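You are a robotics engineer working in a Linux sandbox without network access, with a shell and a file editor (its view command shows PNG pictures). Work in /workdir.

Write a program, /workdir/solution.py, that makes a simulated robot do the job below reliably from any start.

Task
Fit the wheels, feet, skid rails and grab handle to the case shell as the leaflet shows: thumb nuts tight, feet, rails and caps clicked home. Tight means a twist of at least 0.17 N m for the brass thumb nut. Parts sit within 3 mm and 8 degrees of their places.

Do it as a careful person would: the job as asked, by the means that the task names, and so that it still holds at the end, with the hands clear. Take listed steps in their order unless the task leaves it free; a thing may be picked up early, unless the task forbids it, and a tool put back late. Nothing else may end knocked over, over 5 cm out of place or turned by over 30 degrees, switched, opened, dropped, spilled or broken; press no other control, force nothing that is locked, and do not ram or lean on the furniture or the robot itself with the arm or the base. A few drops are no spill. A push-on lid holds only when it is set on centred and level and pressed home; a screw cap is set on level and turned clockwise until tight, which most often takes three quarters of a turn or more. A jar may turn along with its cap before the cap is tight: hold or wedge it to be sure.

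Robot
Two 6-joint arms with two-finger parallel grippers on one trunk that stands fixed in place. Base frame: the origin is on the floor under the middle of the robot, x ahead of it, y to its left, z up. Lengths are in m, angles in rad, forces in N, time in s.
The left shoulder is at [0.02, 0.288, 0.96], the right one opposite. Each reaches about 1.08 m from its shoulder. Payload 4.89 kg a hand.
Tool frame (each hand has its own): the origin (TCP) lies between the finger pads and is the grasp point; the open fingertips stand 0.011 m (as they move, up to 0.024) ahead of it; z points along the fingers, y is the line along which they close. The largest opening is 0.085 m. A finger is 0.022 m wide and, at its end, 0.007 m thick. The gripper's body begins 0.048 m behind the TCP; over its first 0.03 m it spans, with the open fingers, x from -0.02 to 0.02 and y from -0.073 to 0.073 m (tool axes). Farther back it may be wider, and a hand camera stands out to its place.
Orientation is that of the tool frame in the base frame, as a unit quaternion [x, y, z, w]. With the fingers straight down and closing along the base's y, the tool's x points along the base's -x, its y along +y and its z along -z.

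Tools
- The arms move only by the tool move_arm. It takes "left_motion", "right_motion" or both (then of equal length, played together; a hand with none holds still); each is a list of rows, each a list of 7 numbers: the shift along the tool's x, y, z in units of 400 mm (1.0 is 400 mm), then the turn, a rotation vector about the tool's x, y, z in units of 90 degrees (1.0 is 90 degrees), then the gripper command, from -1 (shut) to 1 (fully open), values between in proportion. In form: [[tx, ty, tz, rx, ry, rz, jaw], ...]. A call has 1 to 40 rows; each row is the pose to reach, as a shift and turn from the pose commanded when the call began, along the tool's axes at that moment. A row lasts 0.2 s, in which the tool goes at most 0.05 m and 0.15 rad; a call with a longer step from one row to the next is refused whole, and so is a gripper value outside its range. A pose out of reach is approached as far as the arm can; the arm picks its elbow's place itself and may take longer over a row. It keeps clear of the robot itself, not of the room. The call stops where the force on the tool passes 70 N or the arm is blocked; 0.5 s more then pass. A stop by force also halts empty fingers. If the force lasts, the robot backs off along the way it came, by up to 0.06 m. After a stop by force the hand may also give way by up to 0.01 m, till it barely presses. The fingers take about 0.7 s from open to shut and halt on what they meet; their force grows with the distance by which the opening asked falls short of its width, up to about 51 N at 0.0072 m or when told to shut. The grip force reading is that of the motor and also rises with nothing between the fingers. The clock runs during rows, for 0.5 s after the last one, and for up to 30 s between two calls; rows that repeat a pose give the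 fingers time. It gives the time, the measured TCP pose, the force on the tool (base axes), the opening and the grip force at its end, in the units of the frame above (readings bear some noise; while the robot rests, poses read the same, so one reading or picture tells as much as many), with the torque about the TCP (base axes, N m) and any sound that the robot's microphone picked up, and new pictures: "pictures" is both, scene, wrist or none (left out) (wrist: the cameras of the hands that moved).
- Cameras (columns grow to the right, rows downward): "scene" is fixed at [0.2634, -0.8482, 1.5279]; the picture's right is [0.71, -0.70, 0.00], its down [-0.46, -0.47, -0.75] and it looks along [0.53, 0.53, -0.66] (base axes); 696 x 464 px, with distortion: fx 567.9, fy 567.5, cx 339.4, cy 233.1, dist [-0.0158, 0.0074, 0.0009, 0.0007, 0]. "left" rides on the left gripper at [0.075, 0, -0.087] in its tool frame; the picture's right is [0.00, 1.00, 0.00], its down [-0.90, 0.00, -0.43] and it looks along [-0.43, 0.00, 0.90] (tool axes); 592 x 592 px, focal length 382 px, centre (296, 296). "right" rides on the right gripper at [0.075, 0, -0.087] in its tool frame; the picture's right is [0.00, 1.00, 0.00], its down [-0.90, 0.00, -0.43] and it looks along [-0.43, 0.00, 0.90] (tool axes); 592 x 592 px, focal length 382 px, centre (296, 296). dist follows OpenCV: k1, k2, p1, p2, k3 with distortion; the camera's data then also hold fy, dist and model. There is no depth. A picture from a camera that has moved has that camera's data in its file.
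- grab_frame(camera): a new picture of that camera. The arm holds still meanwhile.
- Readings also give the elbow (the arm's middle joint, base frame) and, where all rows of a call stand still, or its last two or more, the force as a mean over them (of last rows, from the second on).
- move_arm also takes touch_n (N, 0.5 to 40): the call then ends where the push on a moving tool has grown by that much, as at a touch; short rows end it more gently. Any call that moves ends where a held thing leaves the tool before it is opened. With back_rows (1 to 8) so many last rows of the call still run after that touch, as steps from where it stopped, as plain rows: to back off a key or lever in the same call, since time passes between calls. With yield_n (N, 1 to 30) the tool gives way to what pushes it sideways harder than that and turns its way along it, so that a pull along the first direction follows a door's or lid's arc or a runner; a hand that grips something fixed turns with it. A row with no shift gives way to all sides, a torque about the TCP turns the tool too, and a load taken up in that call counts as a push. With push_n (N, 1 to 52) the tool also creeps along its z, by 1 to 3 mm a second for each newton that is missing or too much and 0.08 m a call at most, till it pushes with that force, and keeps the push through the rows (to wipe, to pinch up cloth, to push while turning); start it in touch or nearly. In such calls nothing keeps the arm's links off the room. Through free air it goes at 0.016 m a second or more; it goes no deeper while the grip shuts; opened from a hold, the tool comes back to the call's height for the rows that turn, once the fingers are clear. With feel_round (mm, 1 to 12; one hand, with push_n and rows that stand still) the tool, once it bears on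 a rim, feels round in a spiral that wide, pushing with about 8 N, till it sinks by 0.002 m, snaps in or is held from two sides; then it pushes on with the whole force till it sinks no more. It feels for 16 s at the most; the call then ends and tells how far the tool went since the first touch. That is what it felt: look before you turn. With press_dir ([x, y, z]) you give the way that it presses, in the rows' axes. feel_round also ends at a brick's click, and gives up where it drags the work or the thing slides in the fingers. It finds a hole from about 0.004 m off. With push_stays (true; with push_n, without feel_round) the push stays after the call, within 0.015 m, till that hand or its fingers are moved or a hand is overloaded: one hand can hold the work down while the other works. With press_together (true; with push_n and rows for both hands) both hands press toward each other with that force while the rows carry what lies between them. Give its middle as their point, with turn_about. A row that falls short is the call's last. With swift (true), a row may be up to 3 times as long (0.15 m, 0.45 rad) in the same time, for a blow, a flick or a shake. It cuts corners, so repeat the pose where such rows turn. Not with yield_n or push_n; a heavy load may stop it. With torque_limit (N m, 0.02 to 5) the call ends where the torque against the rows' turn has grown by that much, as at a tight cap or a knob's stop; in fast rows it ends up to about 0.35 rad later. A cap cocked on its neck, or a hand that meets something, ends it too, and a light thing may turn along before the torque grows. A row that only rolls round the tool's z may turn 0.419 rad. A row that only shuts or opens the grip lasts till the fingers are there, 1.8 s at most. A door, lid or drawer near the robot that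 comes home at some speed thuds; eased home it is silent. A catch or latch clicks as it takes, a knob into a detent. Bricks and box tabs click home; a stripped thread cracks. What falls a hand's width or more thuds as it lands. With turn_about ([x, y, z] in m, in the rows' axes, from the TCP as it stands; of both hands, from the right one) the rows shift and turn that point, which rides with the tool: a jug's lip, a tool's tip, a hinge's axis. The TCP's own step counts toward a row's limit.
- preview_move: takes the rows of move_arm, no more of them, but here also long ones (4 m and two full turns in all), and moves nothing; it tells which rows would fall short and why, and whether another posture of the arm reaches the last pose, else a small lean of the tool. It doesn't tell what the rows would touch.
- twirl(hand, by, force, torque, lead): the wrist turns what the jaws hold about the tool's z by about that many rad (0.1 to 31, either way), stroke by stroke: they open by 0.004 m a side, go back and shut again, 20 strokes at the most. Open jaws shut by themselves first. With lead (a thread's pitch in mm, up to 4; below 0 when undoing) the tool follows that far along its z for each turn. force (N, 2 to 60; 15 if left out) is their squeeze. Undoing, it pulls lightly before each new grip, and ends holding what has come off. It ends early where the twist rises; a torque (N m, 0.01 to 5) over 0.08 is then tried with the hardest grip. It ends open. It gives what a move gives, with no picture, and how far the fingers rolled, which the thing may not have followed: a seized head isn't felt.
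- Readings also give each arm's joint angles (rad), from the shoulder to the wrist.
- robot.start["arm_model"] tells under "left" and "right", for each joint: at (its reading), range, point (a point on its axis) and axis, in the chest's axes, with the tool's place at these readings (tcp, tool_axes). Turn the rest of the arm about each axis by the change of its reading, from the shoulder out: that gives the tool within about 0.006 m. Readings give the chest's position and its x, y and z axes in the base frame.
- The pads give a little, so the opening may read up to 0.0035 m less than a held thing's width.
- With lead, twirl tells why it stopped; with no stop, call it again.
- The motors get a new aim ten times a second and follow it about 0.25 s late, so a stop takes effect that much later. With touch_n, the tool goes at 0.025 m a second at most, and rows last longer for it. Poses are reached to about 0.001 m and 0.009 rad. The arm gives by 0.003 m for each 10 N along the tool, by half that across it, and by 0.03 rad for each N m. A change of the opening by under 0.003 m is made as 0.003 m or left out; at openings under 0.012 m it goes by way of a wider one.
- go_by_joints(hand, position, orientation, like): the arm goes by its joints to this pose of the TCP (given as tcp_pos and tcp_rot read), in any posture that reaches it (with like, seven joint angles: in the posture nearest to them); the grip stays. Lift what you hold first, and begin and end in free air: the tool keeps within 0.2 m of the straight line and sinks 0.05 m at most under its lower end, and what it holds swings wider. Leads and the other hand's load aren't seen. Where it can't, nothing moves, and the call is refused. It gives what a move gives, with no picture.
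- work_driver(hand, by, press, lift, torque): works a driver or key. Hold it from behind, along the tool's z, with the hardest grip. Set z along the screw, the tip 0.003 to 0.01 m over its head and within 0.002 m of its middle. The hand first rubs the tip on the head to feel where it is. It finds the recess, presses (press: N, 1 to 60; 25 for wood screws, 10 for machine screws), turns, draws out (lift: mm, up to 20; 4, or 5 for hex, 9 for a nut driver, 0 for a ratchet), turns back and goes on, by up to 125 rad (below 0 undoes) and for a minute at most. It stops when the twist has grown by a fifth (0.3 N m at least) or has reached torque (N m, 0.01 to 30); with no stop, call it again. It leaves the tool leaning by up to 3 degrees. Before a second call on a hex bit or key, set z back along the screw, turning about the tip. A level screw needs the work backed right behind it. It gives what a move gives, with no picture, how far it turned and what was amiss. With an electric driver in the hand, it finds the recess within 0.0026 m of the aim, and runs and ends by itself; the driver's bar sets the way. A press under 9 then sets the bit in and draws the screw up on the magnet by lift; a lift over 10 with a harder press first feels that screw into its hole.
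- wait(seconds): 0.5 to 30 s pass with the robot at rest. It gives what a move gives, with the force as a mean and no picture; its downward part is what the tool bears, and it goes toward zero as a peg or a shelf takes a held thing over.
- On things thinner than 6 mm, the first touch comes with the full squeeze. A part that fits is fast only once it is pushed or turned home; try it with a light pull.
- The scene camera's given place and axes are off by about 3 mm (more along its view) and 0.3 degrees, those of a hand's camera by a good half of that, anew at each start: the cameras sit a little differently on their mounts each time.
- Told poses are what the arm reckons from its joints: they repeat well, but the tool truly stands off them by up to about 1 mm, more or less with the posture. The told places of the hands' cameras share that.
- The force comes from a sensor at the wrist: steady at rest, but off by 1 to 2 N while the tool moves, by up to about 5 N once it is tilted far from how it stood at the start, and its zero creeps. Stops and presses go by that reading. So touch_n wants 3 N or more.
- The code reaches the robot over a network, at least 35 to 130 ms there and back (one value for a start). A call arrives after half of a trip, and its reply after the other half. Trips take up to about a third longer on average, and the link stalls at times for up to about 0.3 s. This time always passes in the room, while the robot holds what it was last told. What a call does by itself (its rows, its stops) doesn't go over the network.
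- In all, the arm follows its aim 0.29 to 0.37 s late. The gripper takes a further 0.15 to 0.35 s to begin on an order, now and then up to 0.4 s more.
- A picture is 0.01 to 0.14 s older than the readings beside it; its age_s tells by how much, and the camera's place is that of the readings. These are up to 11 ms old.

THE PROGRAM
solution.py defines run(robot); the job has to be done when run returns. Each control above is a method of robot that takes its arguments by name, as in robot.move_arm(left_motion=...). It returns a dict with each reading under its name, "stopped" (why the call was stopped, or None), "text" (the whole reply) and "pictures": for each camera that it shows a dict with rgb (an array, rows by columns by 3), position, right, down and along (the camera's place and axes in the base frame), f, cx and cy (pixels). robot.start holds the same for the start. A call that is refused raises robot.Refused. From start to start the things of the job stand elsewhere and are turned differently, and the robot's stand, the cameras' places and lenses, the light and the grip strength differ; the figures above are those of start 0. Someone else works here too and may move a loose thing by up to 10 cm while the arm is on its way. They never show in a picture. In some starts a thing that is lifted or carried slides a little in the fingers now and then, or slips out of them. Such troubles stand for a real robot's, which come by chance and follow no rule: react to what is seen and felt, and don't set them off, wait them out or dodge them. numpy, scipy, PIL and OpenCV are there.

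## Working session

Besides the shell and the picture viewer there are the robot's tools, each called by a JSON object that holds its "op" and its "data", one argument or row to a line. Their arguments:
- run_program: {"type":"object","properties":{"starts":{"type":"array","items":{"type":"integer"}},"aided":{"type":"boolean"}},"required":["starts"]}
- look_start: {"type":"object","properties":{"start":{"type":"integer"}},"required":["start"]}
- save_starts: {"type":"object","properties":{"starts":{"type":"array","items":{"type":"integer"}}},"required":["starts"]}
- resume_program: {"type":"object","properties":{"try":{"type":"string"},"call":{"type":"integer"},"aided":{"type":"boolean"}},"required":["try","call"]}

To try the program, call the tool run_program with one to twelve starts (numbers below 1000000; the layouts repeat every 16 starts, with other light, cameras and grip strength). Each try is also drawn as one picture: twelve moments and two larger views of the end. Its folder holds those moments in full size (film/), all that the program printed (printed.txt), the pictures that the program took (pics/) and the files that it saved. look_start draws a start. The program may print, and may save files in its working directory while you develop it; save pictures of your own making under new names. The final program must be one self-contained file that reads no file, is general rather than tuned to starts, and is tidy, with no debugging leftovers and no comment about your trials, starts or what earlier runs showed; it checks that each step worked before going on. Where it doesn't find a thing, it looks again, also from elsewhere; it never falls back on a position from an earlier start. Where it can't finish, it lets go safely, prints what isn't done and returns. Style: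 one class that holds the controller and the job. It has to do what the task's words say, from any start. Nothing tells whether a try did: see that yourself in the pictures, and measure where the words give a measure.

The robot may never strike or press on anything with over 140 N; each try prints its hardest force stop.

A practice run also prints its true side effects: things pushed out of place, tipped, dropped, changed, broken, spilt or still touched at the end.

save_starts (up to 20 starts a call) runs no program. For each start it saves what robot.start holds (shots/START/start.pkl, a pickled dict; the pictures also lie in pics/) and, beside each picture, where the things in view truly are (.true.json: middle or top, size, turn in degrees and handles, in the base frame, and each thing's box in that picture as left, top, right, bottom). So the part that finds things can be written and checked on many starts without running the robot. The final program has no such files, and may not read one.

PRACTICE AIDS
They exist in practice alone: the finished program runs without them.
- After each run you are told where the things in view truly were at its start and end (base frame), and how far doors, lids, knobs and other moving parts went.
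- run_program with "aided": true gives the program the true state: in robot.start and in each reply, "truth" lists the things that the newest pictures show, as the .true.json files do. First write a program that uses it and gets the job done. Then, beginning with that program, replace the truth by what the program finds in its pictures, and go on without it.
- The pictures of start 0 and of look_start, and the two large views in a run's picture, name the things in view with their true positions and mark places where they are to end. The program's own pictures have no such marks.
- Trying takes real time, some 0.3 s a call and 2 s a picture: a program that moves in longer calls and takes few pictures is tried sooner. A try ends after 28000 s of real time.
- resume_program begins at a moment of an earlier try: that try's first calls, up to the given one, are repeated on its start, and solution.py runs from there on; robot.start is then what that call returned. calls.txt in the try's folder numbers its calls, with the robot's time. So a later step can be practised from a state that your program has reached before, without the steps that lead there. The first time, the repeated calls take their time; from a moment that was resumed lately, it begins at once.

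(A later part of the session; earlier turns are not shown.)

```bash
cd /workdir && ls && wc -l src/*.py && cat src/a_geo.py src/b_arm.py src/c_kit.py
```

```text
base.py
build.py
cal.py
dev.py
devwrap.py
ed.py
kin_test.py
meas.py
o0.txt
pics
runs
shots
solution.py
src
start0
t.py
t2.py
v
vt.py
x1.py
x2.py
x3.py
  209 src/a_geo.py
   90 src/b_arm.py
  127 src/c_kit.py
  255 src/d_see.py
  128 src/e_plan.py
  333 src/f_job.py
  344 src/g_job.py
 1486 total
"""Fits wheels, feet, skid rails and grab handle to a case shell, in the leaflet's order.

The hand cameras find every part by its colour and measure it by fitting the edges of its shape. The shell is slid
to where the arms reach all its studs. Each part is then picked up, measured in the fingers, lined up with its seat,
let down by touch, pressed or screwed home, and checked in a picture.
"""
import math
from functools import lru_cache
from types import SimpleNamespace as Record

import cv2
import numpy as np
from scipy.spatial import ConvexHull
from scipy.spatial.transform import Rotation

MM = 0.001
DEGREE = math.pi / 180
EX, EY, EZ = np.eye(3)
HANDS = ('left', 'right')


# ---------------------------------------------------------------- poses

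def frame(position=(0, 0, 0), axes=None):
    pose = np.eye(4)
    pose[:3, 3] = position
    if axes is not None:
        pose[:3, :3] = axes
    return pose


def turn(vector):
    return cv2.Rodrigues(np.asarray(vector, float))[0]


def turn_vector(axes):
    return Rotation.from_matrix(axes).as_rotvec()


def spin(angle, axis=EZ):
    return frame(axes=turn(axis * angle))


def inverse(pose):
    return frame(-pose[:3, :3].T @ pose[:3, 3], pose[:3, :3].T)


def apply(pose, points):
    return np.asarray(points) @ pose[:3, :3].T + pose[:3, 3]


def shifted(pose, shift):
    moved = np.array(pose)
    moved[..., :3, 3] += shift
    return moved


def turned(pose, vector, centre):
    """The pose turned about a point."""
    axes = turn(vector)
    return frame(centre + axes @ (pose[:3, 3] - centre), axes @ pose[:3, :3])


def unit(vector):
    return vector / np.linalg.norm(vector, axis=-1, keepdims=True)


def swing(start, end):
    """The shortest turn that brings one direction to another."""
    axis = np.cross(start, end)
    sine = np.linalg.norm(axis)
    return (axis / sine if sine > 1e-9 else EY) * math.atan2(sine, start @ end)


def line(start, end, step=45 * MM, angle=0.13):
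    """Poses on the straight way from one pose to another, the first left out."""
    shift, vector = end[:3, 3] - start[:3, 3], turn_vector(end[:3, :3] @ start[:3, :3].T)
    count = math.ceil(max(np.linalg.norm(shift) / step, np.linalg.norm(vector) / angle, 0.5))
    return [frame(start[:3, 3] + shift * k / count, turn(vector * k / count) @ start[:3, :3])
            for k in range(1, count + 1)]


# ---------------------------------------------------------------- shapes (given in mm)

def box(x0, x1, y0, y1, z0, z1):
    return np.array([(x, y, z) for x in (x0, x1) for y in (y0, y1) for z in (z0, z1)], float)


def ring(radius, z, x=0, y=0, sides=40):
    angle = np.arange(sides) * 2 * np.pi / sides
    return np.c_[x + radius * np.cos(angle), y + radius * np.sin(angle), np.full(sides, z)]


def lathe(profile, x=0, y=0, sides=40):
    return np.vstack([ring(radius, z, x, y, sides) for radius, z in profile])


def rectangle(x0, x1, y0, y1, z):
    return np.array([(x0, y0, z), (x1, y0, z), (x1, y1, z), (x0, y1, z)], float)


def rounded(half_x, half_y, corner, z0, z1, fillet):
    """A block with round corners and a round top edge."""
    levels = [(corner, z0)] + [(corner - fillet * (1 - math.cos(a)) + 0.01, z1 - fillet * (1 - math.sin(a)))
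                               for a in np.linspace(0, np.pi / 2, 6)]
    return np.vstack([lathe(levels, sx * (half_x - corner), sy * (half_y - corner), 28)
                      for sx in (-1, 1) for sy in (-1, 1)])


def mirrored(solids, axis):
    """The solids and their mirror images across one axis."""
    return list(solids) + [solid * (1 - 2 * axis) for solid in solids]


def depth_in(planes, points):
    """How far points lie outside a convex solid; below zero inside."""
    return (points @ planes[:, :3].T + planes[:, 3]).max(-1)


def outside(body, points):
    return np.min([depth_in(planes, points) for planes in body.planes], axis=0)


def lattice(low, high, step):
    """Evenly spread points that fill a box."""
    axes = [np.linspace(a, b, math.ceil((b - a) / step) + 1) for a, b in zip(low, high)]
    return np.stack(np.meshgrid(*axes, indexing='ij'), -1).reshape(-1, len(axes))


def solid_body(solids):
    """A body of convex solids."""
    hulls = [ConvexHull(points * MM) for points in solids]
    corners = [hull.points[hull.vertices] for hull in hulls]
    middles = [(c.min(0) + c.max(0)) / 2 for c in corners]
    vertices = np.vstack(corners)
    middle = (vertices.min(0) + vertices.max(0)) / 2
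    return Record(hulls=hulls, planes=[np.unique(hull.equations.round(7), axis=0) for hull in hulls],
                  corners=corners, middles=middles, vertices=vertices, middle=middle,
                  radii=[np.linalg.norm(c - m, axis=1).max() for c, m in zip(corners, middles)],
                  radius=np.linalg.norm(vertices - middle, axis=1).max())


def edged_body(solids, marks=(), faint=(), step=1.5):
    """A body with sample points on its edges and on the marks on its faces. Faint solids show no usable edges."""
    body = solid_body(list(solids) + list(faint))
    samples = []

    def sample(a, b, face_a, face_b, sharp, least=0.0):
        count = max(1, round(np.linalg.norm(b - a) / (step * MM)))
        along = (np.arange(count)[:, None] + 0.5) / count
        weight = max(np.linalg.norm(b - a) / count / (step * MM), least)
        return np.c_[a + along * (b - a), np.tile(np.r_[unit(b - a), face_a, face_b, sharp, weight], (count, 1))]

    for index, hull in enumerate(body.hulls[:len(solids)]):
        own = []
        for face, (corners, neighbours) in enumerate(zip(hull.simplices, hull.neighbors)):
            for k, other in enumerate(neighbours):
                bend = hull.equations[face, :3] @ hull.equations[other, :3]
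                if other > face and bend < 0.99999:
                    a, b = hull.points[np.delete(corners, k)]
                    own.append(sample(a, b, hull.equations[face, :3], hull.equations[other, :3], bend < 0.85))
        own = np.vstack(own)
        for other, planes in enumerate(body.planes):
            if other != index:
                own = own[depth_in(planes, own[:, :3]) > 0.05 * MM]
        samples.append(own)
    for outline, normal in marks:
        samples += [sample(a * MM, b * MM, normal, normal, True, 0.6) for a, b in zip(outline, np.roll(outline, 1, 0))]
    samples = np.vstack(samples)
    body.points, body.tangents, body.face_a, body.face_b = np.split(samples[:, :12], 4, axis=1)
    body.sharp, body.weights = samples[:, 12] > 0, samples[:, 13]
    return body


def skin(solids, step):
    """Points spread over the faces of convex solids."""
    points = []
    for hull in solid_body(solids).hulls:
        for a, b, c in hull.points[hull.simplices]:
            count = math.ceil(max(np.linalg.norm(side) for side in (b - a, c - a, c - b)) / (step * MM))
            points += [a + (i * (b - a) + j * (c - a)) / count for i in range(count + 1) for j in range(count + 1 - i)]
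    points = np.array(points)
    return points[np.unique(np.round(points / (0.7 * step * MM)), axis=0, return_index=True)[1]]


def hidden(points, eye, body, pose, margin=-0.15 * MM):
    """Which points the body, grown by the margin, hides from the eye."""
    back = inverse(pose)
    points, eye = apply(back, points), apply(back, eye)
    rays = points - eye
    squares = (rays ** 2).sum(1)

    def passing(middle, radius):
        closest = np.clip(rays @ (middle - eye) / squares, 0, 1)
        return ((eye + closest[:, None] * rays - middle) ** 2).sum(1) < (radius + 2 * abs(margin)) ** 2

    result = np.zeros(len(points), bool)
    if not passing(body.middle, body.radius).any():
        return result
    for planes, middle, radius in zip(body.planes, body.middles, body.radii):
        near = np.flatnonzero(passing(middle, radius) & ~result)
        if len(near):
            start = planes[:, :3] @ eye + planes[:, 3] - margin
            slope = rays[near] @ planes[:, :3].T
            crossing = -start / np.where(np.abs(slope) < 1e-12, 1e-12, slope)
            enter = np.where(slope < 0, crossing, 0).max(1)
            leave = np.where(slope >= 0, crossing, 1).min(1)
            result[near] = enter < np.minimum(leave, 1)
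    return result


# ---------------------------------------------------------------- the arms

ARM_BASE = np.array([0.06, -0.42, 0.96])
UPPER_ARM, FOREARM, SIDE_STEP, WRIST, HAND = 0.425, 0.392, 0.134, 0.1, 0.242
JOINT_LOW = np.array([-2.8, -1.5, 0.25, -1.0, 0.4, -2.9])
JOINT_HIGH = np.array([2.8, 1.85, 2.7, 3.0, 2.75, 2.9])
MIRROR = {'left': np.array([1.0, -1, 1]), 'right': np.ones(3)}
FULL_OPENING = 85 * MM
CAMERA = np.array([75, 0, -87]) * MM
DOWN = turn(EY * math.pi)


def arm_posture(hand, poses):
    """For tool poses, the joint angles (NaN out of reach) and the places of the wrist's three housings."""
    mirror = MIRROR[hand]
    axes = poses[..., :3, :3] * np.outer(mirror, mirror)
    ahead = axes[..., 2]
    outer = poses[..., :3, 3] * mirror - ARM_BASE - HAND * ahead
    with np.errstate(invalid='ignore'):
        pan = np.arctan2(outer[..., 1], outer[..., 0]) - np.arcsin(SIDE_STEP / np.hypot(outer[..., 0], outer[..., 1]))
        out = np.stack([np.cos(pan), np.sin(pan), 0 * pan], -1)
        side = np.cross(EZ, out)
        link = unit(np.cross(ahead, side))
        inner = outer - WRIST * link
        far, high = (inner * out).sum(-1), inner[..., 2]
        elbow = np.arccos((far ** 2 + high ** 2 - UPPER_ARM ** 2 - FOREARM ** 2) / (2 * UPPER_ARM * FOREARM))
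        lift = np.arctan2(far, high) - np.arctan2(FOREARM * np.sin(elbow), UPPER_ARM + FOREARM * np.cos(elbow))
        joints = np.stack([pan, lift, elbow, lift + elbow - np.arctan2(-link[..., 2], (link * out).sum(-1)),
                           np.arccos((ahead * side).sum(-1)),
                           np.arctan2((link * axes[..., 1]).sum(-1), -(link * axes[..., 0]).sum(-1))], -1)
    return joints, (np.stack([outer, inner, inner - SIDE_STEP * side], -2) + ARM_BASE) * mirror


def tool_pose(hand, joints):
    pan, lift, elbow, tilt, bend, roll = joints
    out, side = np.array([math.cos(pan), math.sin(pan), 0]), np.array([-math.sin(pan), math.cos(pan), 0])
    link = math.cos(lift + elbow - tilt) * out - math.sin(lift + elbow - tilt) * EZ
    ahead = math.cos(bend) * side + math.sin(bend) * np.cross(side, link)
    across = -math.cos(roll) * link - math.sin(roll) * np.cross(ahead, link)
    position = ARM_BASE + SIDE_STEP * side + WRIST * link + HAND * ahead
    for length, angle in ((UPPER_ARM, lift), (FOREARM, lift + elbow)):
        position = position + length * (math.sin(angle) * out + math.cos(angle) * EZ)
    mirror = MIRROR[hand]
    return frame(position * mirror, np.c_[across, np.cross(ahead, across), ahead] * np.outer(mirror, mirror))


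def reachable(hand, poses):
    joints = arm_posture(hand, poses)[0]
    return ((joints > JOINT_LOW) & (joints < JOINT_HIGH)).all(-1)


def within_reach(hand, pose):
    """The pose, drawn level toward the arm's base until the arm spans the distance."""
    inward = unit((ARM_BASE * MIRROR[hand] - pose[:3, 3]) * (1, 1, 0))
    options = shifted(np.tile(pose, (200, 1, 1)), np.arange(200)[:, None] * 2 * MM * inward)
    return options[np.argmax(arm_posture(hand, options)[0][:, 2] > JOINT_LOW[2] - 0.05)]


def fingertip(opening):
    """How far the fingertips stand ahead of the tool's origin."""
    return math.sqrt((57.1 * MM) ** 2 - (opening / 2 - 4.9 * MM) ** 2) - 32.9 * MM


@lru_cache(None)
def gripper_solids(millimetres):
    """The fingers at an opening, and the rest of the hand."""
    half, tip = millimetres / 2, fingertip(millimetres * MM) / MM
    knuckle = [(13, half + 2, tip - 38), (13, half + 14, tip - 38), (13, half + 30, tip - 44),
               (18, half + 2, tip - 55), (13, half + 31, tip - 52), (19.5, 7, -80),
               (14, 61 + 0.08 * millimetres, -60 - 0.33 * millimetres)]
    fingers = [box(-11, 11, half, half + 7, tip - 37.5, tip), box(-7.5, 7.5, half + 5, half + 12, tip - 40, tip - 7)]
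    rest_of_hand = [np.vstack([rectangle(-20, 20, -21, 21, -48), box(-30, 30, -40, 40, -105, -78)]),
                    lathe([(38, -200), (38, -100)], sides=12), box(-56, -30, -16, 16, -126, -79),
                    np.array([(x, y, z) for y in (-16, 16) for x, z in ((64, -91), (84, -80), (100, -108), (79, -119))])]
    return mirrored(fingers, EY), mirrored([np.vstack(mirrored([np.array(knuckle)], EX))], EY) + rest_of_hand


@lru_cache(None)
def gripper_body(millimetres):
    """What of the hand can stand in its camera's picture."""
    fingers, others = gripper_solids(millimetres)
    return solid_body(fingers + others[:3])


@lru_cache(None)
def gripper_points(millimetres):
    fingers, others = gripper_solids(millimetres)
    return skin(fingers, 5), skin(others, 10)


# ---------------------------------------------------------------- the kit (given in mm)

TABLE = 0.74
SHELL_TOP = 40
UNSEEN, BLUE, DARK, GREY, WHITE, TEAL, RED, ORANGE, BRASS, WOOD = range(10)
STUDS = [(x, y) for x in (-135.5, 135.5) for y in (-24.2, 80)]
STUD_HOLES = [(0, -52.1), (0, 52.1)]
WHEEL_PLACES = [(x, 27.9) for x in (-135.5, 135.5)]
FOOT_PEGS = [(x, -76) for x in (-135.5, 135.5)]
HANDLE_PEGS = [(x, -68.1) for x in (-54.2, 54.2)]
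RAIL_PEGS = [(x, y) for x in (-72.5, 72.5) for y in (-12, 68)]
PEGS = [(FOOT_PEGS, 6, 54), (HANDLE_PEGS, 4, 55.7), (RAIL_PEGS, 3.2, 48)]
TYRE = ((32, 3), (31.7, 6.5), (30.8, 8.8), (29.5, 10.2), (27.8, 11), (26, 11.1))
HALF_TURN = [spin(0), spin(math.pi)]
ROUND = [spin(k * 15 * DEGREE) for k in range(24)]


def holes(radius, places, top, bottom=0):
    return [(ring(radius, z, x, y, 24), normal) for x, y in places for z, normal in ((top, EZ), (bottom, -EZ))]


def pegs(places, radius, top, bottom=38):
    return [lathe([(radius, bottom), (radius, top - 2), (radius - 1.1, top)], x, y, 16) for x, y in places]


def seats(places, height, axes=None):
    return [frame(np.array([x, y, height]) * MM, axes) for x, y in places]


def rest(body, up):
    """The pose of a body that lies on the table with one of its directions upward."""
    axes = turn(swing(unit(np.array(up, float)), EZ))
    middle = axes @ body.middle
    return frame((-middle[0], -middle[1], TABLE - (body.vertices @ axes[2]).min()), axes)


def grip(point, across, width, bites, angles=range(0, 360, 5)):
    """The ways to pinch a thing at a point: tool poses in its frame, from some angles round the line along which the
    fingers close, with the fingertips so many mm past the point."""
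    across, holds, costs = unit(np.array(across, float)), [], []
    first = -EZ if abs(across[2]) < 0.5 else EX
    for angle in angles:
        ahead = turn(across * angle * DEGREE) @ first
        for bite in bites:
            for side in (across, -across):
                holds.append(frame(np.array(point) * MM + (bite * MM - fingertip(width * MM)) * ahead,
                                   np.c_[np.cross(side, ahead), side, ahead]))
                costs.append(0.4 * bites.index(bite) / len(bites))
    return Record(point=np.array(point) * MM, width=width * MM, holds=np.array(holds), costs=np.array(costs))


def turns_matter(sort, pose):
    """Whether a thing in this pose looks different when it is turned about the upright."""
    return len(sort.spins) <= 2 or abs(pose[2, 2]) < 0.99


def kind(name, body, colours, count, ups, level=0, trim=(), drop=0, **facts):
    """One sort of thing. It comes resting in the first of its ways, so many mm above the table, and is seated with
    the first of its grips."""
    return Record(name=name, body=body, colours=colours, trim=trim, count=count, drop=drop,
                  rests=[rest(body, up) for up in ups], comes=shifted(rest(body, ups[0]), EZ * level * MM), **facts)


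SHELL = kind(
    'shell', edged_body(
        [rounded(170, 102, 21.5, 0, 40, 6.5)] + pegs(STUDS, 3.1, 91.1, 81),
        [(rectangle(-35.3, 35.3, 24.9, 55.4, 40), EZ)]
        + [(ring(radius - 1.25, top, x, y, 20), EZ) for places, radius, top in PEGS for x, y in places],
        pegs(STUDS, 2.9, 83) + [peg for sizes in PEGS for peg in pegs(*sizes)], step=2.5),
    (TEAL,), 1, [EZ], trim=(WHITE, DARK, GREY, ORANGE, BRASS, RED), spins=[spin(0)],
    grips=[grip((x, y, 62), EX, 40, (10, 4)) for x, y in WHEEL_PLACES])
KEEPER_RACK = Record(
    name='keeper rack', colours=(WOOD,), trim=(),
    body=solid_body([box(-86, 86, -71, 71, 0, 5)] + mirrored([box(-81, 81, 37, 47, 5, 17)], EY)))
WHEEL_RACK = Record(
    name='wheel rack', colours=(WOOD,), trim=(),
    body=solid_body([box(-86, 86, -41, 41, 0, 6)] + mirrored([box(30, 60, -23, 23, 5, 12)], EX)))
HOUSING = kind(
    'housing', edged_body(
        mirrored([box(-20, 20, 36.2, 66, 0, 38.6)], EY) + mirrored([box(13.1, 20, -4.7, 4.7, 0, 29.6)], EX)
        + mirrored(mirrored([box(13.1, 20, 4.7, 36.2, 0, 38.6)], EX), EY), holes(4, STUD_HOLES, 38.6)),
    (DARK,), 2, [EZ, -EZ, EX], spins=HALF_TURN, seats=seats(WHEEL_PLACES, SHELL_TOP),
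    entry=51.1, slack=3, grips=[grip((0, 0, 22), EX, 40, (10, 4))])
WHEEL = kind(
    'wheel', edged_body(
        [lathe([(radius, side * z) for radius, z in TYRE for side in (-1, 1)], sides=60),
         lathe([(3.9, -18.8), (3.9, 18.8)], sides=20)],
        holes(21.3, [(0, 0)], 11.1, -11.1)),
    (ORANGE,), 2, [EX, (0.3, 0, 0.95)], 8, (GREY, DARK, WHITE),
    spins=ROUND + [pose @ spin(math.pi, EX) for pose in ROUND],
    seats=seats(WHEEL_PLACES, 73.5, turn(-EY * math.pi / 2)),
    entry=9, slack=6.5, grips=[grip((0, 0, 0), EZ, 22, (-11, -14))])
KEEPER = kind(
    'keeper', edged_body(
        mirrored([box(-20, 20, 34.6, 66.1, 0, 4.8)], EY) + mirrored([box(13.1, 20, -34.6, 34.6, 0, 4.8)], EX),
        holes(3.8, STUD_HOLES, 4.8)),
    (GREY,), 2, [EZ], 17, spins=HALF_TURN, seats=seats(WHEEL_PLACES, 78.6),
    entry=12.5, slack=8, drop=4, grips=[grip((0, 0, 2.5), EX, 40, (5, 3, 1.5, 0))])
NUT = kind(
    'thumb nut', edged_body([lathe([(12.5, 4.3), (12.5, 11.1), (12, 12)])], holes(3.25, [(0, 0)], 12),
                            [lathe([(7, 0), (7, 4.7)], sides=24)], step=1),
    (BRASS,), 4, [EZ, -EZ], spins=ROUND, seats=seats(STUDS, 83.6),
    entry=7.5, slack=9, grips=[grip((0, 0, 8), EY, 24, (6, 4, 2), [0]), grip((0, 0, 8), EY, 24, (5, 3, 1))])
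FOOT = kind(
    'foot', edged_body([lathe([(15, 0), (15, 14), (12, 58.3), (12, 62), (11.3, 64.3), (9.2, 66)])],
                       [(ring(6.5, 0), -EZ)], step=1),
    (DARK,), 2, [(1, 0, -0.057), EZ, -EZ], trim=(GREY,), spins=ROUND, seats=seats(FOOT_PEGS, SHELL_TOP),
    entry=14, slack=9, grips=[grip((0, 0, 36), EY, 27.5, (10, 6, 3))])
RAIL = kind(
    'rail', edged_body([np.vstack([box(-8, 8, -60, 60, 0, 9), rounded(8, 60, 3, 9, 15.7, 3)])],
                       [(ring(3.5, 0, 0, y), -EZ) for y in (-40, 40)]),
    (GREY, DARK), 2, [EZ, -EZ, EX], spins=HALF_TURN, seats=seats([(-72.5, 28), (72.5, 28)], SHELL_TOP),
    entry=8, slack=5, grips=[grip((0, 0, 9), EX, 16, (5, 3, 1))])
HANDLE = kind(
    'handle', edged_body(
        mirrored([box(33, 67, -12, 12, 0, 5), box(33, 40, -10, 10, 5, 26)], EX)
        + [np.vstack([box(-40, 40, -10, 10, 26, 31.5), rectangle(-38, 38, -8, 8, 33.5)])],
        holes(4.5, [(-54.2, 0), (54.2, 0)], 5)),
    (DARK,), 1, [EZ, -EZ, EY], spins=HALF_TURN, seats=seats([(0, -68.1)], SHELL_TOP),
    entry=15.7, slack=3, grips=[grip((0, 0, 29), EY, 20, (8, 4))])
CAP = kind(
    'cap', edged_body([lathe([(9, 0), (9, 12.4), (6.6, 15)])], [(ring(4, 0), -EZ)], step=1),
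    (RED,), 2, [EZ, -EZ, EX], spins=ROUND, seats=seats(HANDLE_PEGS, 45),
    entry=10.7, slack=7.5, grips=[grip((0, 0, 8), EY, 18, (4, 2, 0))])
STEPS = (HOUSING, WHEEL, KEEPER, NUT, FOOT, RAIL, HANDLE, CAP)
```

```bash
cd /workdir && cat src/d_see.py
```

```text
# ---------------------------------------------------------------- pictures

TABLE_COLOUR = np.array([158, 176, 190])
GAMMA = (255 * np.linspace(0, 1, 256) ** 1.5).astype(np.float32)


def camera_pose(picture):
    axes = np.array([picture['right'], picture['down'], picture['along']]).T
    return frame(picture['position'], Rotation.from_matrix(axes).as_matrix())


def project(view, points):
    local = apply(inverse(view.pose), points)
    return view.centre + view.f * local[..., :2] / np.maximum(local[..., 2:], 0.01)


def pixels_at(image, where, blend=cv2.INTER_LINEAR):
    where = np.asarray(where, np.float32)
    return cv2.remap(image, where[..., 0], where[..., 1], blend, borderMode=cv2.BORDER_CONSTANT)


def colour_labels(rgb, gain):
    """The name of each pixel's colour, once the gain has taken out the camera's cast."""
    red, green, blue = np.log(cv2.GaussianBlur(rgb.astype(np.float32), (0, 0), 0.9) * gain + 10).transpose(2, 0, 1)
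    red, blue = red - green, blue - green
    rules = [(DARK, (green < 3.6) & (red < 0.5)), (TEAL, red < np.where(green > 4.6, -0.26, -0.45)),
             (RED, (red > 0.4) & (blue > -0.5 * red)),
             (ORANGE, red > 0.42), (BRASS, (blue < -0.85) | (blue < -0.4) & (green > 5.3 + 0.8 * (blue + 0.4))),
             (WOOD, (blue < -0.2) & (red > 0.04) & (green > 3.9)), (BLUE, (blue - red > 0.115) & (green > 4.25)),
             (DARK, green < 4.5), (GREY, green < 5.25)]
    return np.select([rule for _, rule in rules], [name for name, _ in rules], WHITE).astype(np.uint8)


def silhouette(view, body, pose):
    mask = np.zeros(view.rgb.shape[:2], np.uint8)
    for corners in body.corners:
        hull = cv2.convexHull(np.round(16 * project(view, apply(pose, corners))).astype(np.int32))
        cv2.fillConvexPoly(mask, hull, 1, shift=4)
    return mask


def grown(mask, reach):
    """The mask, or the heights, widened by so many cells; narrowed below zero."""
    disc = cv2.getStructuringElement(cv2.MORPH_ELLIPSE, (2 * abs(reach) + 1,) * 2)
    return (cv2.dilate if reach > 0 else cv2.erode)(mask, disc)


def visible_edges(view, body, pose, others):
    """The indices of the body's edge samples that the view shows."""
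    eye = view.pose[:3, 3]
    sight = unit(apply(inverse(pose), eye) - body.points)
    a, b = (sight * body.face_a).sum(1), (sight * body.face_b).sum(1)
    index = np.flatnonzero((a * b < 0) | body.sharp & (np.minimum(a, b) > 0.12))
    points = apply(pose, body.points[index])
    where = project(view, points)
    keep = ((points - eye) @ view.pose[:3, 2] > 0.03) & (where > 8).all(1) & (where < len(view.rgb) - 9).all(1)
    for other, other_pose, margin in [(view.gripper, view.tool, MM), (body, pose, -0.15 * MM), *others]:
        keep[keep] = ~hidden(points[keep], eye, other, other_pose, margin)
    return index[keep]


def edge_offsets(view, body, pose, index, spread):
    """For edge samples: their places, how they move across their edge in the picture for a shift in space, and the
    offset and strength of the best edge that the picture shows near them."""
    points = apply(pose, body.points[index])
    where = project(view, points)
    slopes = np.stack([project(view, points + axis * 0.01 * MM) - where for axis in np.eye(3)], -1) / (0.01 * MM)
    along = unit(np.einsum('nij,nj->ni', slopes, body.tangents[index] @ pose[:3, :3].T) + 1e-9)
    normals = along[:, ::-1] * (-1, 1)
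    reach = math.ceil(1.5 * spread) + 2
    offsets = np.arange(-reach, reach + 0.1, 0.5)
    across = where[:, None] + normals[:, None] * offsets[:, None]
    colour = sum(pixels_at(view.image, across + k * along[:, None]) for k in (-1, 0, 1)) / 3
    strength = np.linalg.norm(colour[:, 4:] - colour[:, :-4], axis=2)
    low, peak, high, offsets = strength[:, :-2], strength[:, 1:-1], strength[:, 2:], offsets[3:-3]
    merit = np.where((peak >= low) & (peak > high), np.sqrt(peak), 0) * np.exp(-0.5 * (offsets / spread) ** 2)
    best = np.arange(len(index)), merit.argmax(1)
    fine = 0.25 * (low[best] - high[best]) / np.minimum(low[best] - 2 * peak[best] + high[best], -1e-6)
    return (points, np.einsum('nij,ni->nj', slopes, normals), offsets[best[1]] + np.clip(fine, -0.25, 0.25),
            np.where(merit[best] > 0, peak[best], 0))


def edge_equations(view, body, pose, others, spread):
    """Weighted equations for the shift and the turn about the base's origin that bring a body onto its edges in the
    picture, and how many samples lie on an edge out of how many."""
    index = visible_edges(view, body, pose, others)
    if len(index) < 8:
        return np.zeros((0, 6)), np.zeros(0), np.zeros(2)
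    points, slopes, offsets, strength = edge_offsets(view, body, pose, index, spread)
    clear = np.minimum(strength / 18, 1) * body.weights[index]
    weight = clear * np.minimum(strength / 18, 1) / (1 + (offsets / (0.4 * spread)) ** 2) ** 2
    scale = np.sqrt(weight * min(1, 40 / max(weight.sum(), 1))) / (0.25 * spread)
    tally = np.array([(clear * np.exp(-0.5 * (offsets / 0.8) ** 2)).sum(), body.weights[index].sum()])
    return np.c_[slopes, np.cross(points, slopes)] * scale[:, None], offsets * scale, tally


def twist_map(axes, centre):
    """Turns a shift along some axes and a turn about a point into the same motion about the base's origin."""
    return np.block([[axes, np.cross(centre, axes.T).T], [np.zeros((3, 3)), axes]])


def twisted(pose, twist, axes, centre):
    return shifted(turned(pose, axes @ twist[3:], centre), axes @ twist[:3])


def fit_pose(views, body, start, doubt, others=(), axes=np.eye(3), centre=None, spread=6):
    """Fits a body's edges to the views, from a pose whose doubt is given in mm and degrees along and about the axes.
    Gives the pose and the share of its edges that the pictures show."""
    centre = apply(start, body.middle) if centre is None else centre
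    stiffness = np.diag(1 / (np.array(doubt) * np.repeat([MM, DEGREE], 3) + 1e-7) ** 2)
    twist, pose, tally = np.zeros(6), start, np.zeros(2)
    for reach in np.maximum(spread * 0.68 ** np.arange(math.ceil(2.6 * math.log(spread)) + 1), 1.5):
        rows, offsets, tallies = zip(*(edge_equations(view, body, pose, others, reach) for view in views))
        rows, tally = np.vstack(rows) @ twist_map(axes, centre + axes @ twist[:3]), sum(tallies)
        twist += np.linalg.solve(rows.T @ rows + stiffness, rows.T @ np.concatenate(offsets) - stiffness @ twist)
        pose = twisted(start, twist, axes, centre)
    return pose, tally[0] / max(tally[1], 15)


def colour_match(views, sort, pose, others=()):
    """How much more the thing's colours fill its outline than they show just outside it."""
    counts = np.zeros((2, 2))
    distance = np.linalg.norm(views[0].pose[:3, 3] - pose[:3, 3])
    for view in views:
        shape = silhouette(view, sort.body, pose)
        free = view.labels != UNSEEN
        for other, other_pose, _ in others:
            gap = apply(other_pose, other.middle) - apply(pose, sort.body.middle)
            if gap @ (view.pose[:3, 3] - pose[:3, 3]) > 0 and np.linalg.norm(gap) < distance:
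                free &= silhouette(view, other, other_pose) == 0
        own = np.isin(view.labels, sort.colours)
        free &= ~np.isin(view.labels, sort.trim)
        for row, zone in zip(counts, (grown(shape, -1), grown(shape, 7) - grown(shape, 3))):
            zone = (zone > 0) & free
            row += own[zone].sum(), zone.sum()
    inside, around = counts[:, 0] / np.maximum(counts[:, 1], 60)
    return inside - 0.7 * around


# ---------------------------------------------------------------- maps of the table

CELL = 2 * MM
MAP_CORNER = np.array([0.36, -0.96])
MAP_SHAPE = (490, 900)


def cells(points):
    index = np.rint((points[..., :2] - MAP_CORNER) / CELL).astype(np.int32)
    return np.clip(index[..., 0], 0, MAP_SHAPE[0] - 1), np.clip(index[..., 1], 0, MAP_SHAPE[1] - 1)


def from_above(view, image, height, blend=cv2.INTER_NEAREST):
    """The image laid out on the map, as if all that it shows lay at one height."""
    ground = np.array([[0, CELL, MAP_CORNER[0]], [CELL, 0, MAP_CORNER[1]], [0, 0, height], [0, 0, 1]])
    lens = np.array([[view.f, 0, view.centre[0]], [0, view.f, view.centre[1]], [0, 0, 1]])
    return cv2.warpPerspective(image, lens @ inverse(view.pose)[:3] @ ground, MAP_SHAPE[::-1],
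                               flags=blend | cv2.WARP_INVERSE_MAP)


def colour_share(views, colours, against, height):
    """For each cell at a height, the share of the views that see these colours there rather than the others."""
    votes = np.zeros(256, np.uint8)
    votes[list(against)] = 1
    votes[list(colours)] = 17
    seen = sum(cv2.LUT(from_above(view, view.labels, height), votes) for view in views[-15:])
    return (seen >> 4) / ((seen & 15) + np.float32(0.2))


def largest_patch(mask):
    """The convex hull of the mask's largest patch."""
    outlines = cv2.findContours(mask.astype(np.uint8), cv2.RETR_EXTERNAL, cv2.CHAIN_APPROX_SIMPLE)[0]
    hull = np.zeros(MAP_SHAPE, np.uint8)
    if outlines:
        cv2.fillConvexPoly(hull, cv2.convexHull(max(outlines, key=cv2.contourArea)), 1)
    return hull


def likely_poses(views, sort, resting, area):
    """Where the colours on the map look like a thing that rests in this way, best first."""
    vertices = apply(resting, sort.body.vertices)
    low, high = vertices.min(0), vertices.max(0)
    step = max(CELL, math.sqrt(np.prod((high - low)[:2])) / 30)
    plane = lattice(low[:2] - 3 * step, high[:2] + 3 * step, step)
    heights = low[2] + (SHELL_TOP * MM if sort is SHELL else high[2] - low[2]) * np.array([0.1, 0.5, 0.9])
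    gaps = [outside(sort.body, apply(inverse(resting), np.c_[plane, np.full(len(plane), z)])) for z in heights]
    nearest = np.min(gaps, axis=0)
    shares = [colour_share(views, sort.colours, (BLUE, WOOD, TEAL), z) for z in heights]
    inside = [thinned(plane[gap < -0.5 * MM], 60) for gap in gaps]
    border = thinned(plane[(nearest > 2 * MM) & (nearest < 3 * step)], 80)
    stride = round(step / CELL)
    near = grown((np.min(shares, axis=0) > 0.4).astype(np.uint8), 6) & area
    spots = np.argwhere(near[::stride, ::stride]) * stride
    places, starts = spots * CELL + MAP_CORNER, spots @ (MAP_SHAPE[1], 1)
    yaws = np.arange(0, 180 if turns_matter(sort, resting) else 1, 6) * DEGREE
    scores = np.zeros((len(yaws), len(places)))
    for score, yaw in zip(scores, yaws):
        for share, points in zip(shares, inside):
            for pattern, weight in ((points, 1 / sum(map(len, inside))), (border, -1 / (len(shares) * len(border)))):
                offsets = np.rint(pattern @ turn(-EZ * yaw)[:2, :2] / CELL).astype(int) @ (MAP_SHAPE[1], 1)
                score += weight * share.take(offsets[:, None] + starts, mode='clip').sum(0)
    best, found = scores.max(0, initial=0), []
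    while len(found) < sort.count + 2 and best.max(initial=0) > 0.3:
        k = best.argmax()
        found.append(shifted(spin(yaws[scores[:, k].argmax()]) @ resting, np.r_[places[k], 0]))
        best[np.linalg.norm(places - places[k], axis=1) < max(0.7 * sort.body.radius, 15 * MM)] = 0
    return found


def thinned(points, count):
    return points[np.random.default_rng(0).permutation(len(points))[:count]]


def stamp(heights, body, pose):
    """Raises the map of heights to the body's top."""
    back = inverse(pose)
    for planes, corners in zip(body.planes, body.corners):
        rows, columns = cells(apply(pose, corners))
        window = np.s_[rows.min():rows.max() + 1, columns.min():columns.max() + 1]
        faces = planes @ back
        level = np.moveaxis(np.mgrid[window], 0, -1) * CELL + MAP_CORNER
        rising = np.where(np.abs(faces[:, 2]) < 1e-6, 1e-6, faces[:, 2])
        limits = (0.4 * MM - level @ faces[:, :2].T - faces[:, 3]) / rising
        top, bottom = limits[..., rising > 0].min(-1), limits[..., rising < 0].max(-1)
        heights[window] = np.maximum(heights[window], np.where(top > bottom, top - 0.4 * MM, 0))


def outline(body, pose):
    """Points round a body, seen from above."""
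    points = apply(pose, body.vertices)[:, :2]
    corners = points[ConvexHull(points).vertices]
    points = np.vstack([np.linspace(a, b, math.ceil(np.linalg.norm(b - a) / (10 * MM)), endpoint=False)
                        for a, b in zip(corners, np.roll(corners, 1, 0))])
    return points[np.unique(np.round(points / (6 * MM)), axis=0, return_index=True)[1]]


def footprint(body, pose):
    mask = np.zeros(MAP_SHAPE, np.uint8)
    cv2.fillConvexPoly(mask, cv2.convexHull(np.stack(cells(apply(pose, body.vertices))[::-1], -1)), 1)
    return mask


def find_racks(views, area):
    """The wooden racks on which the keepers and the wheels come."""
    wood = (colour_share(views, (WOOD,), (BLUE, TEAL), TABLE + 5 * MM) > 0.6).astype(np.uint8) & area
    wood = grown(grown(grown(grown(wood, -1), 1), 14), -14)
    racks = []
    for patch in cv2.findContours(wood, cv2.RETR_EXTERNAL, cv2.CHAIN_APPROX_SIMPLE)[0]:
        corners = cv2.boxPoints(cv2.minAreaRect(patch))[:, ::-1] * CELL + MAP_CORNER
        short, long = sorted(np.diff(corners[:3], axis=0), key=np.linalg.norm)
        if np.linalg.norm(short) > 50 * MM and np.linalg.norm(long) > 120 * MM:
            racks.append(Record(sort=KEEPER_RACK if np.linalg.norm(short) > 110 * MM else WHEEL_RACK,
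                                pose=shifted(spin(math.atan2(long[1], long[0])), (*corners.mean(0), TABLE))))
    return racks
```

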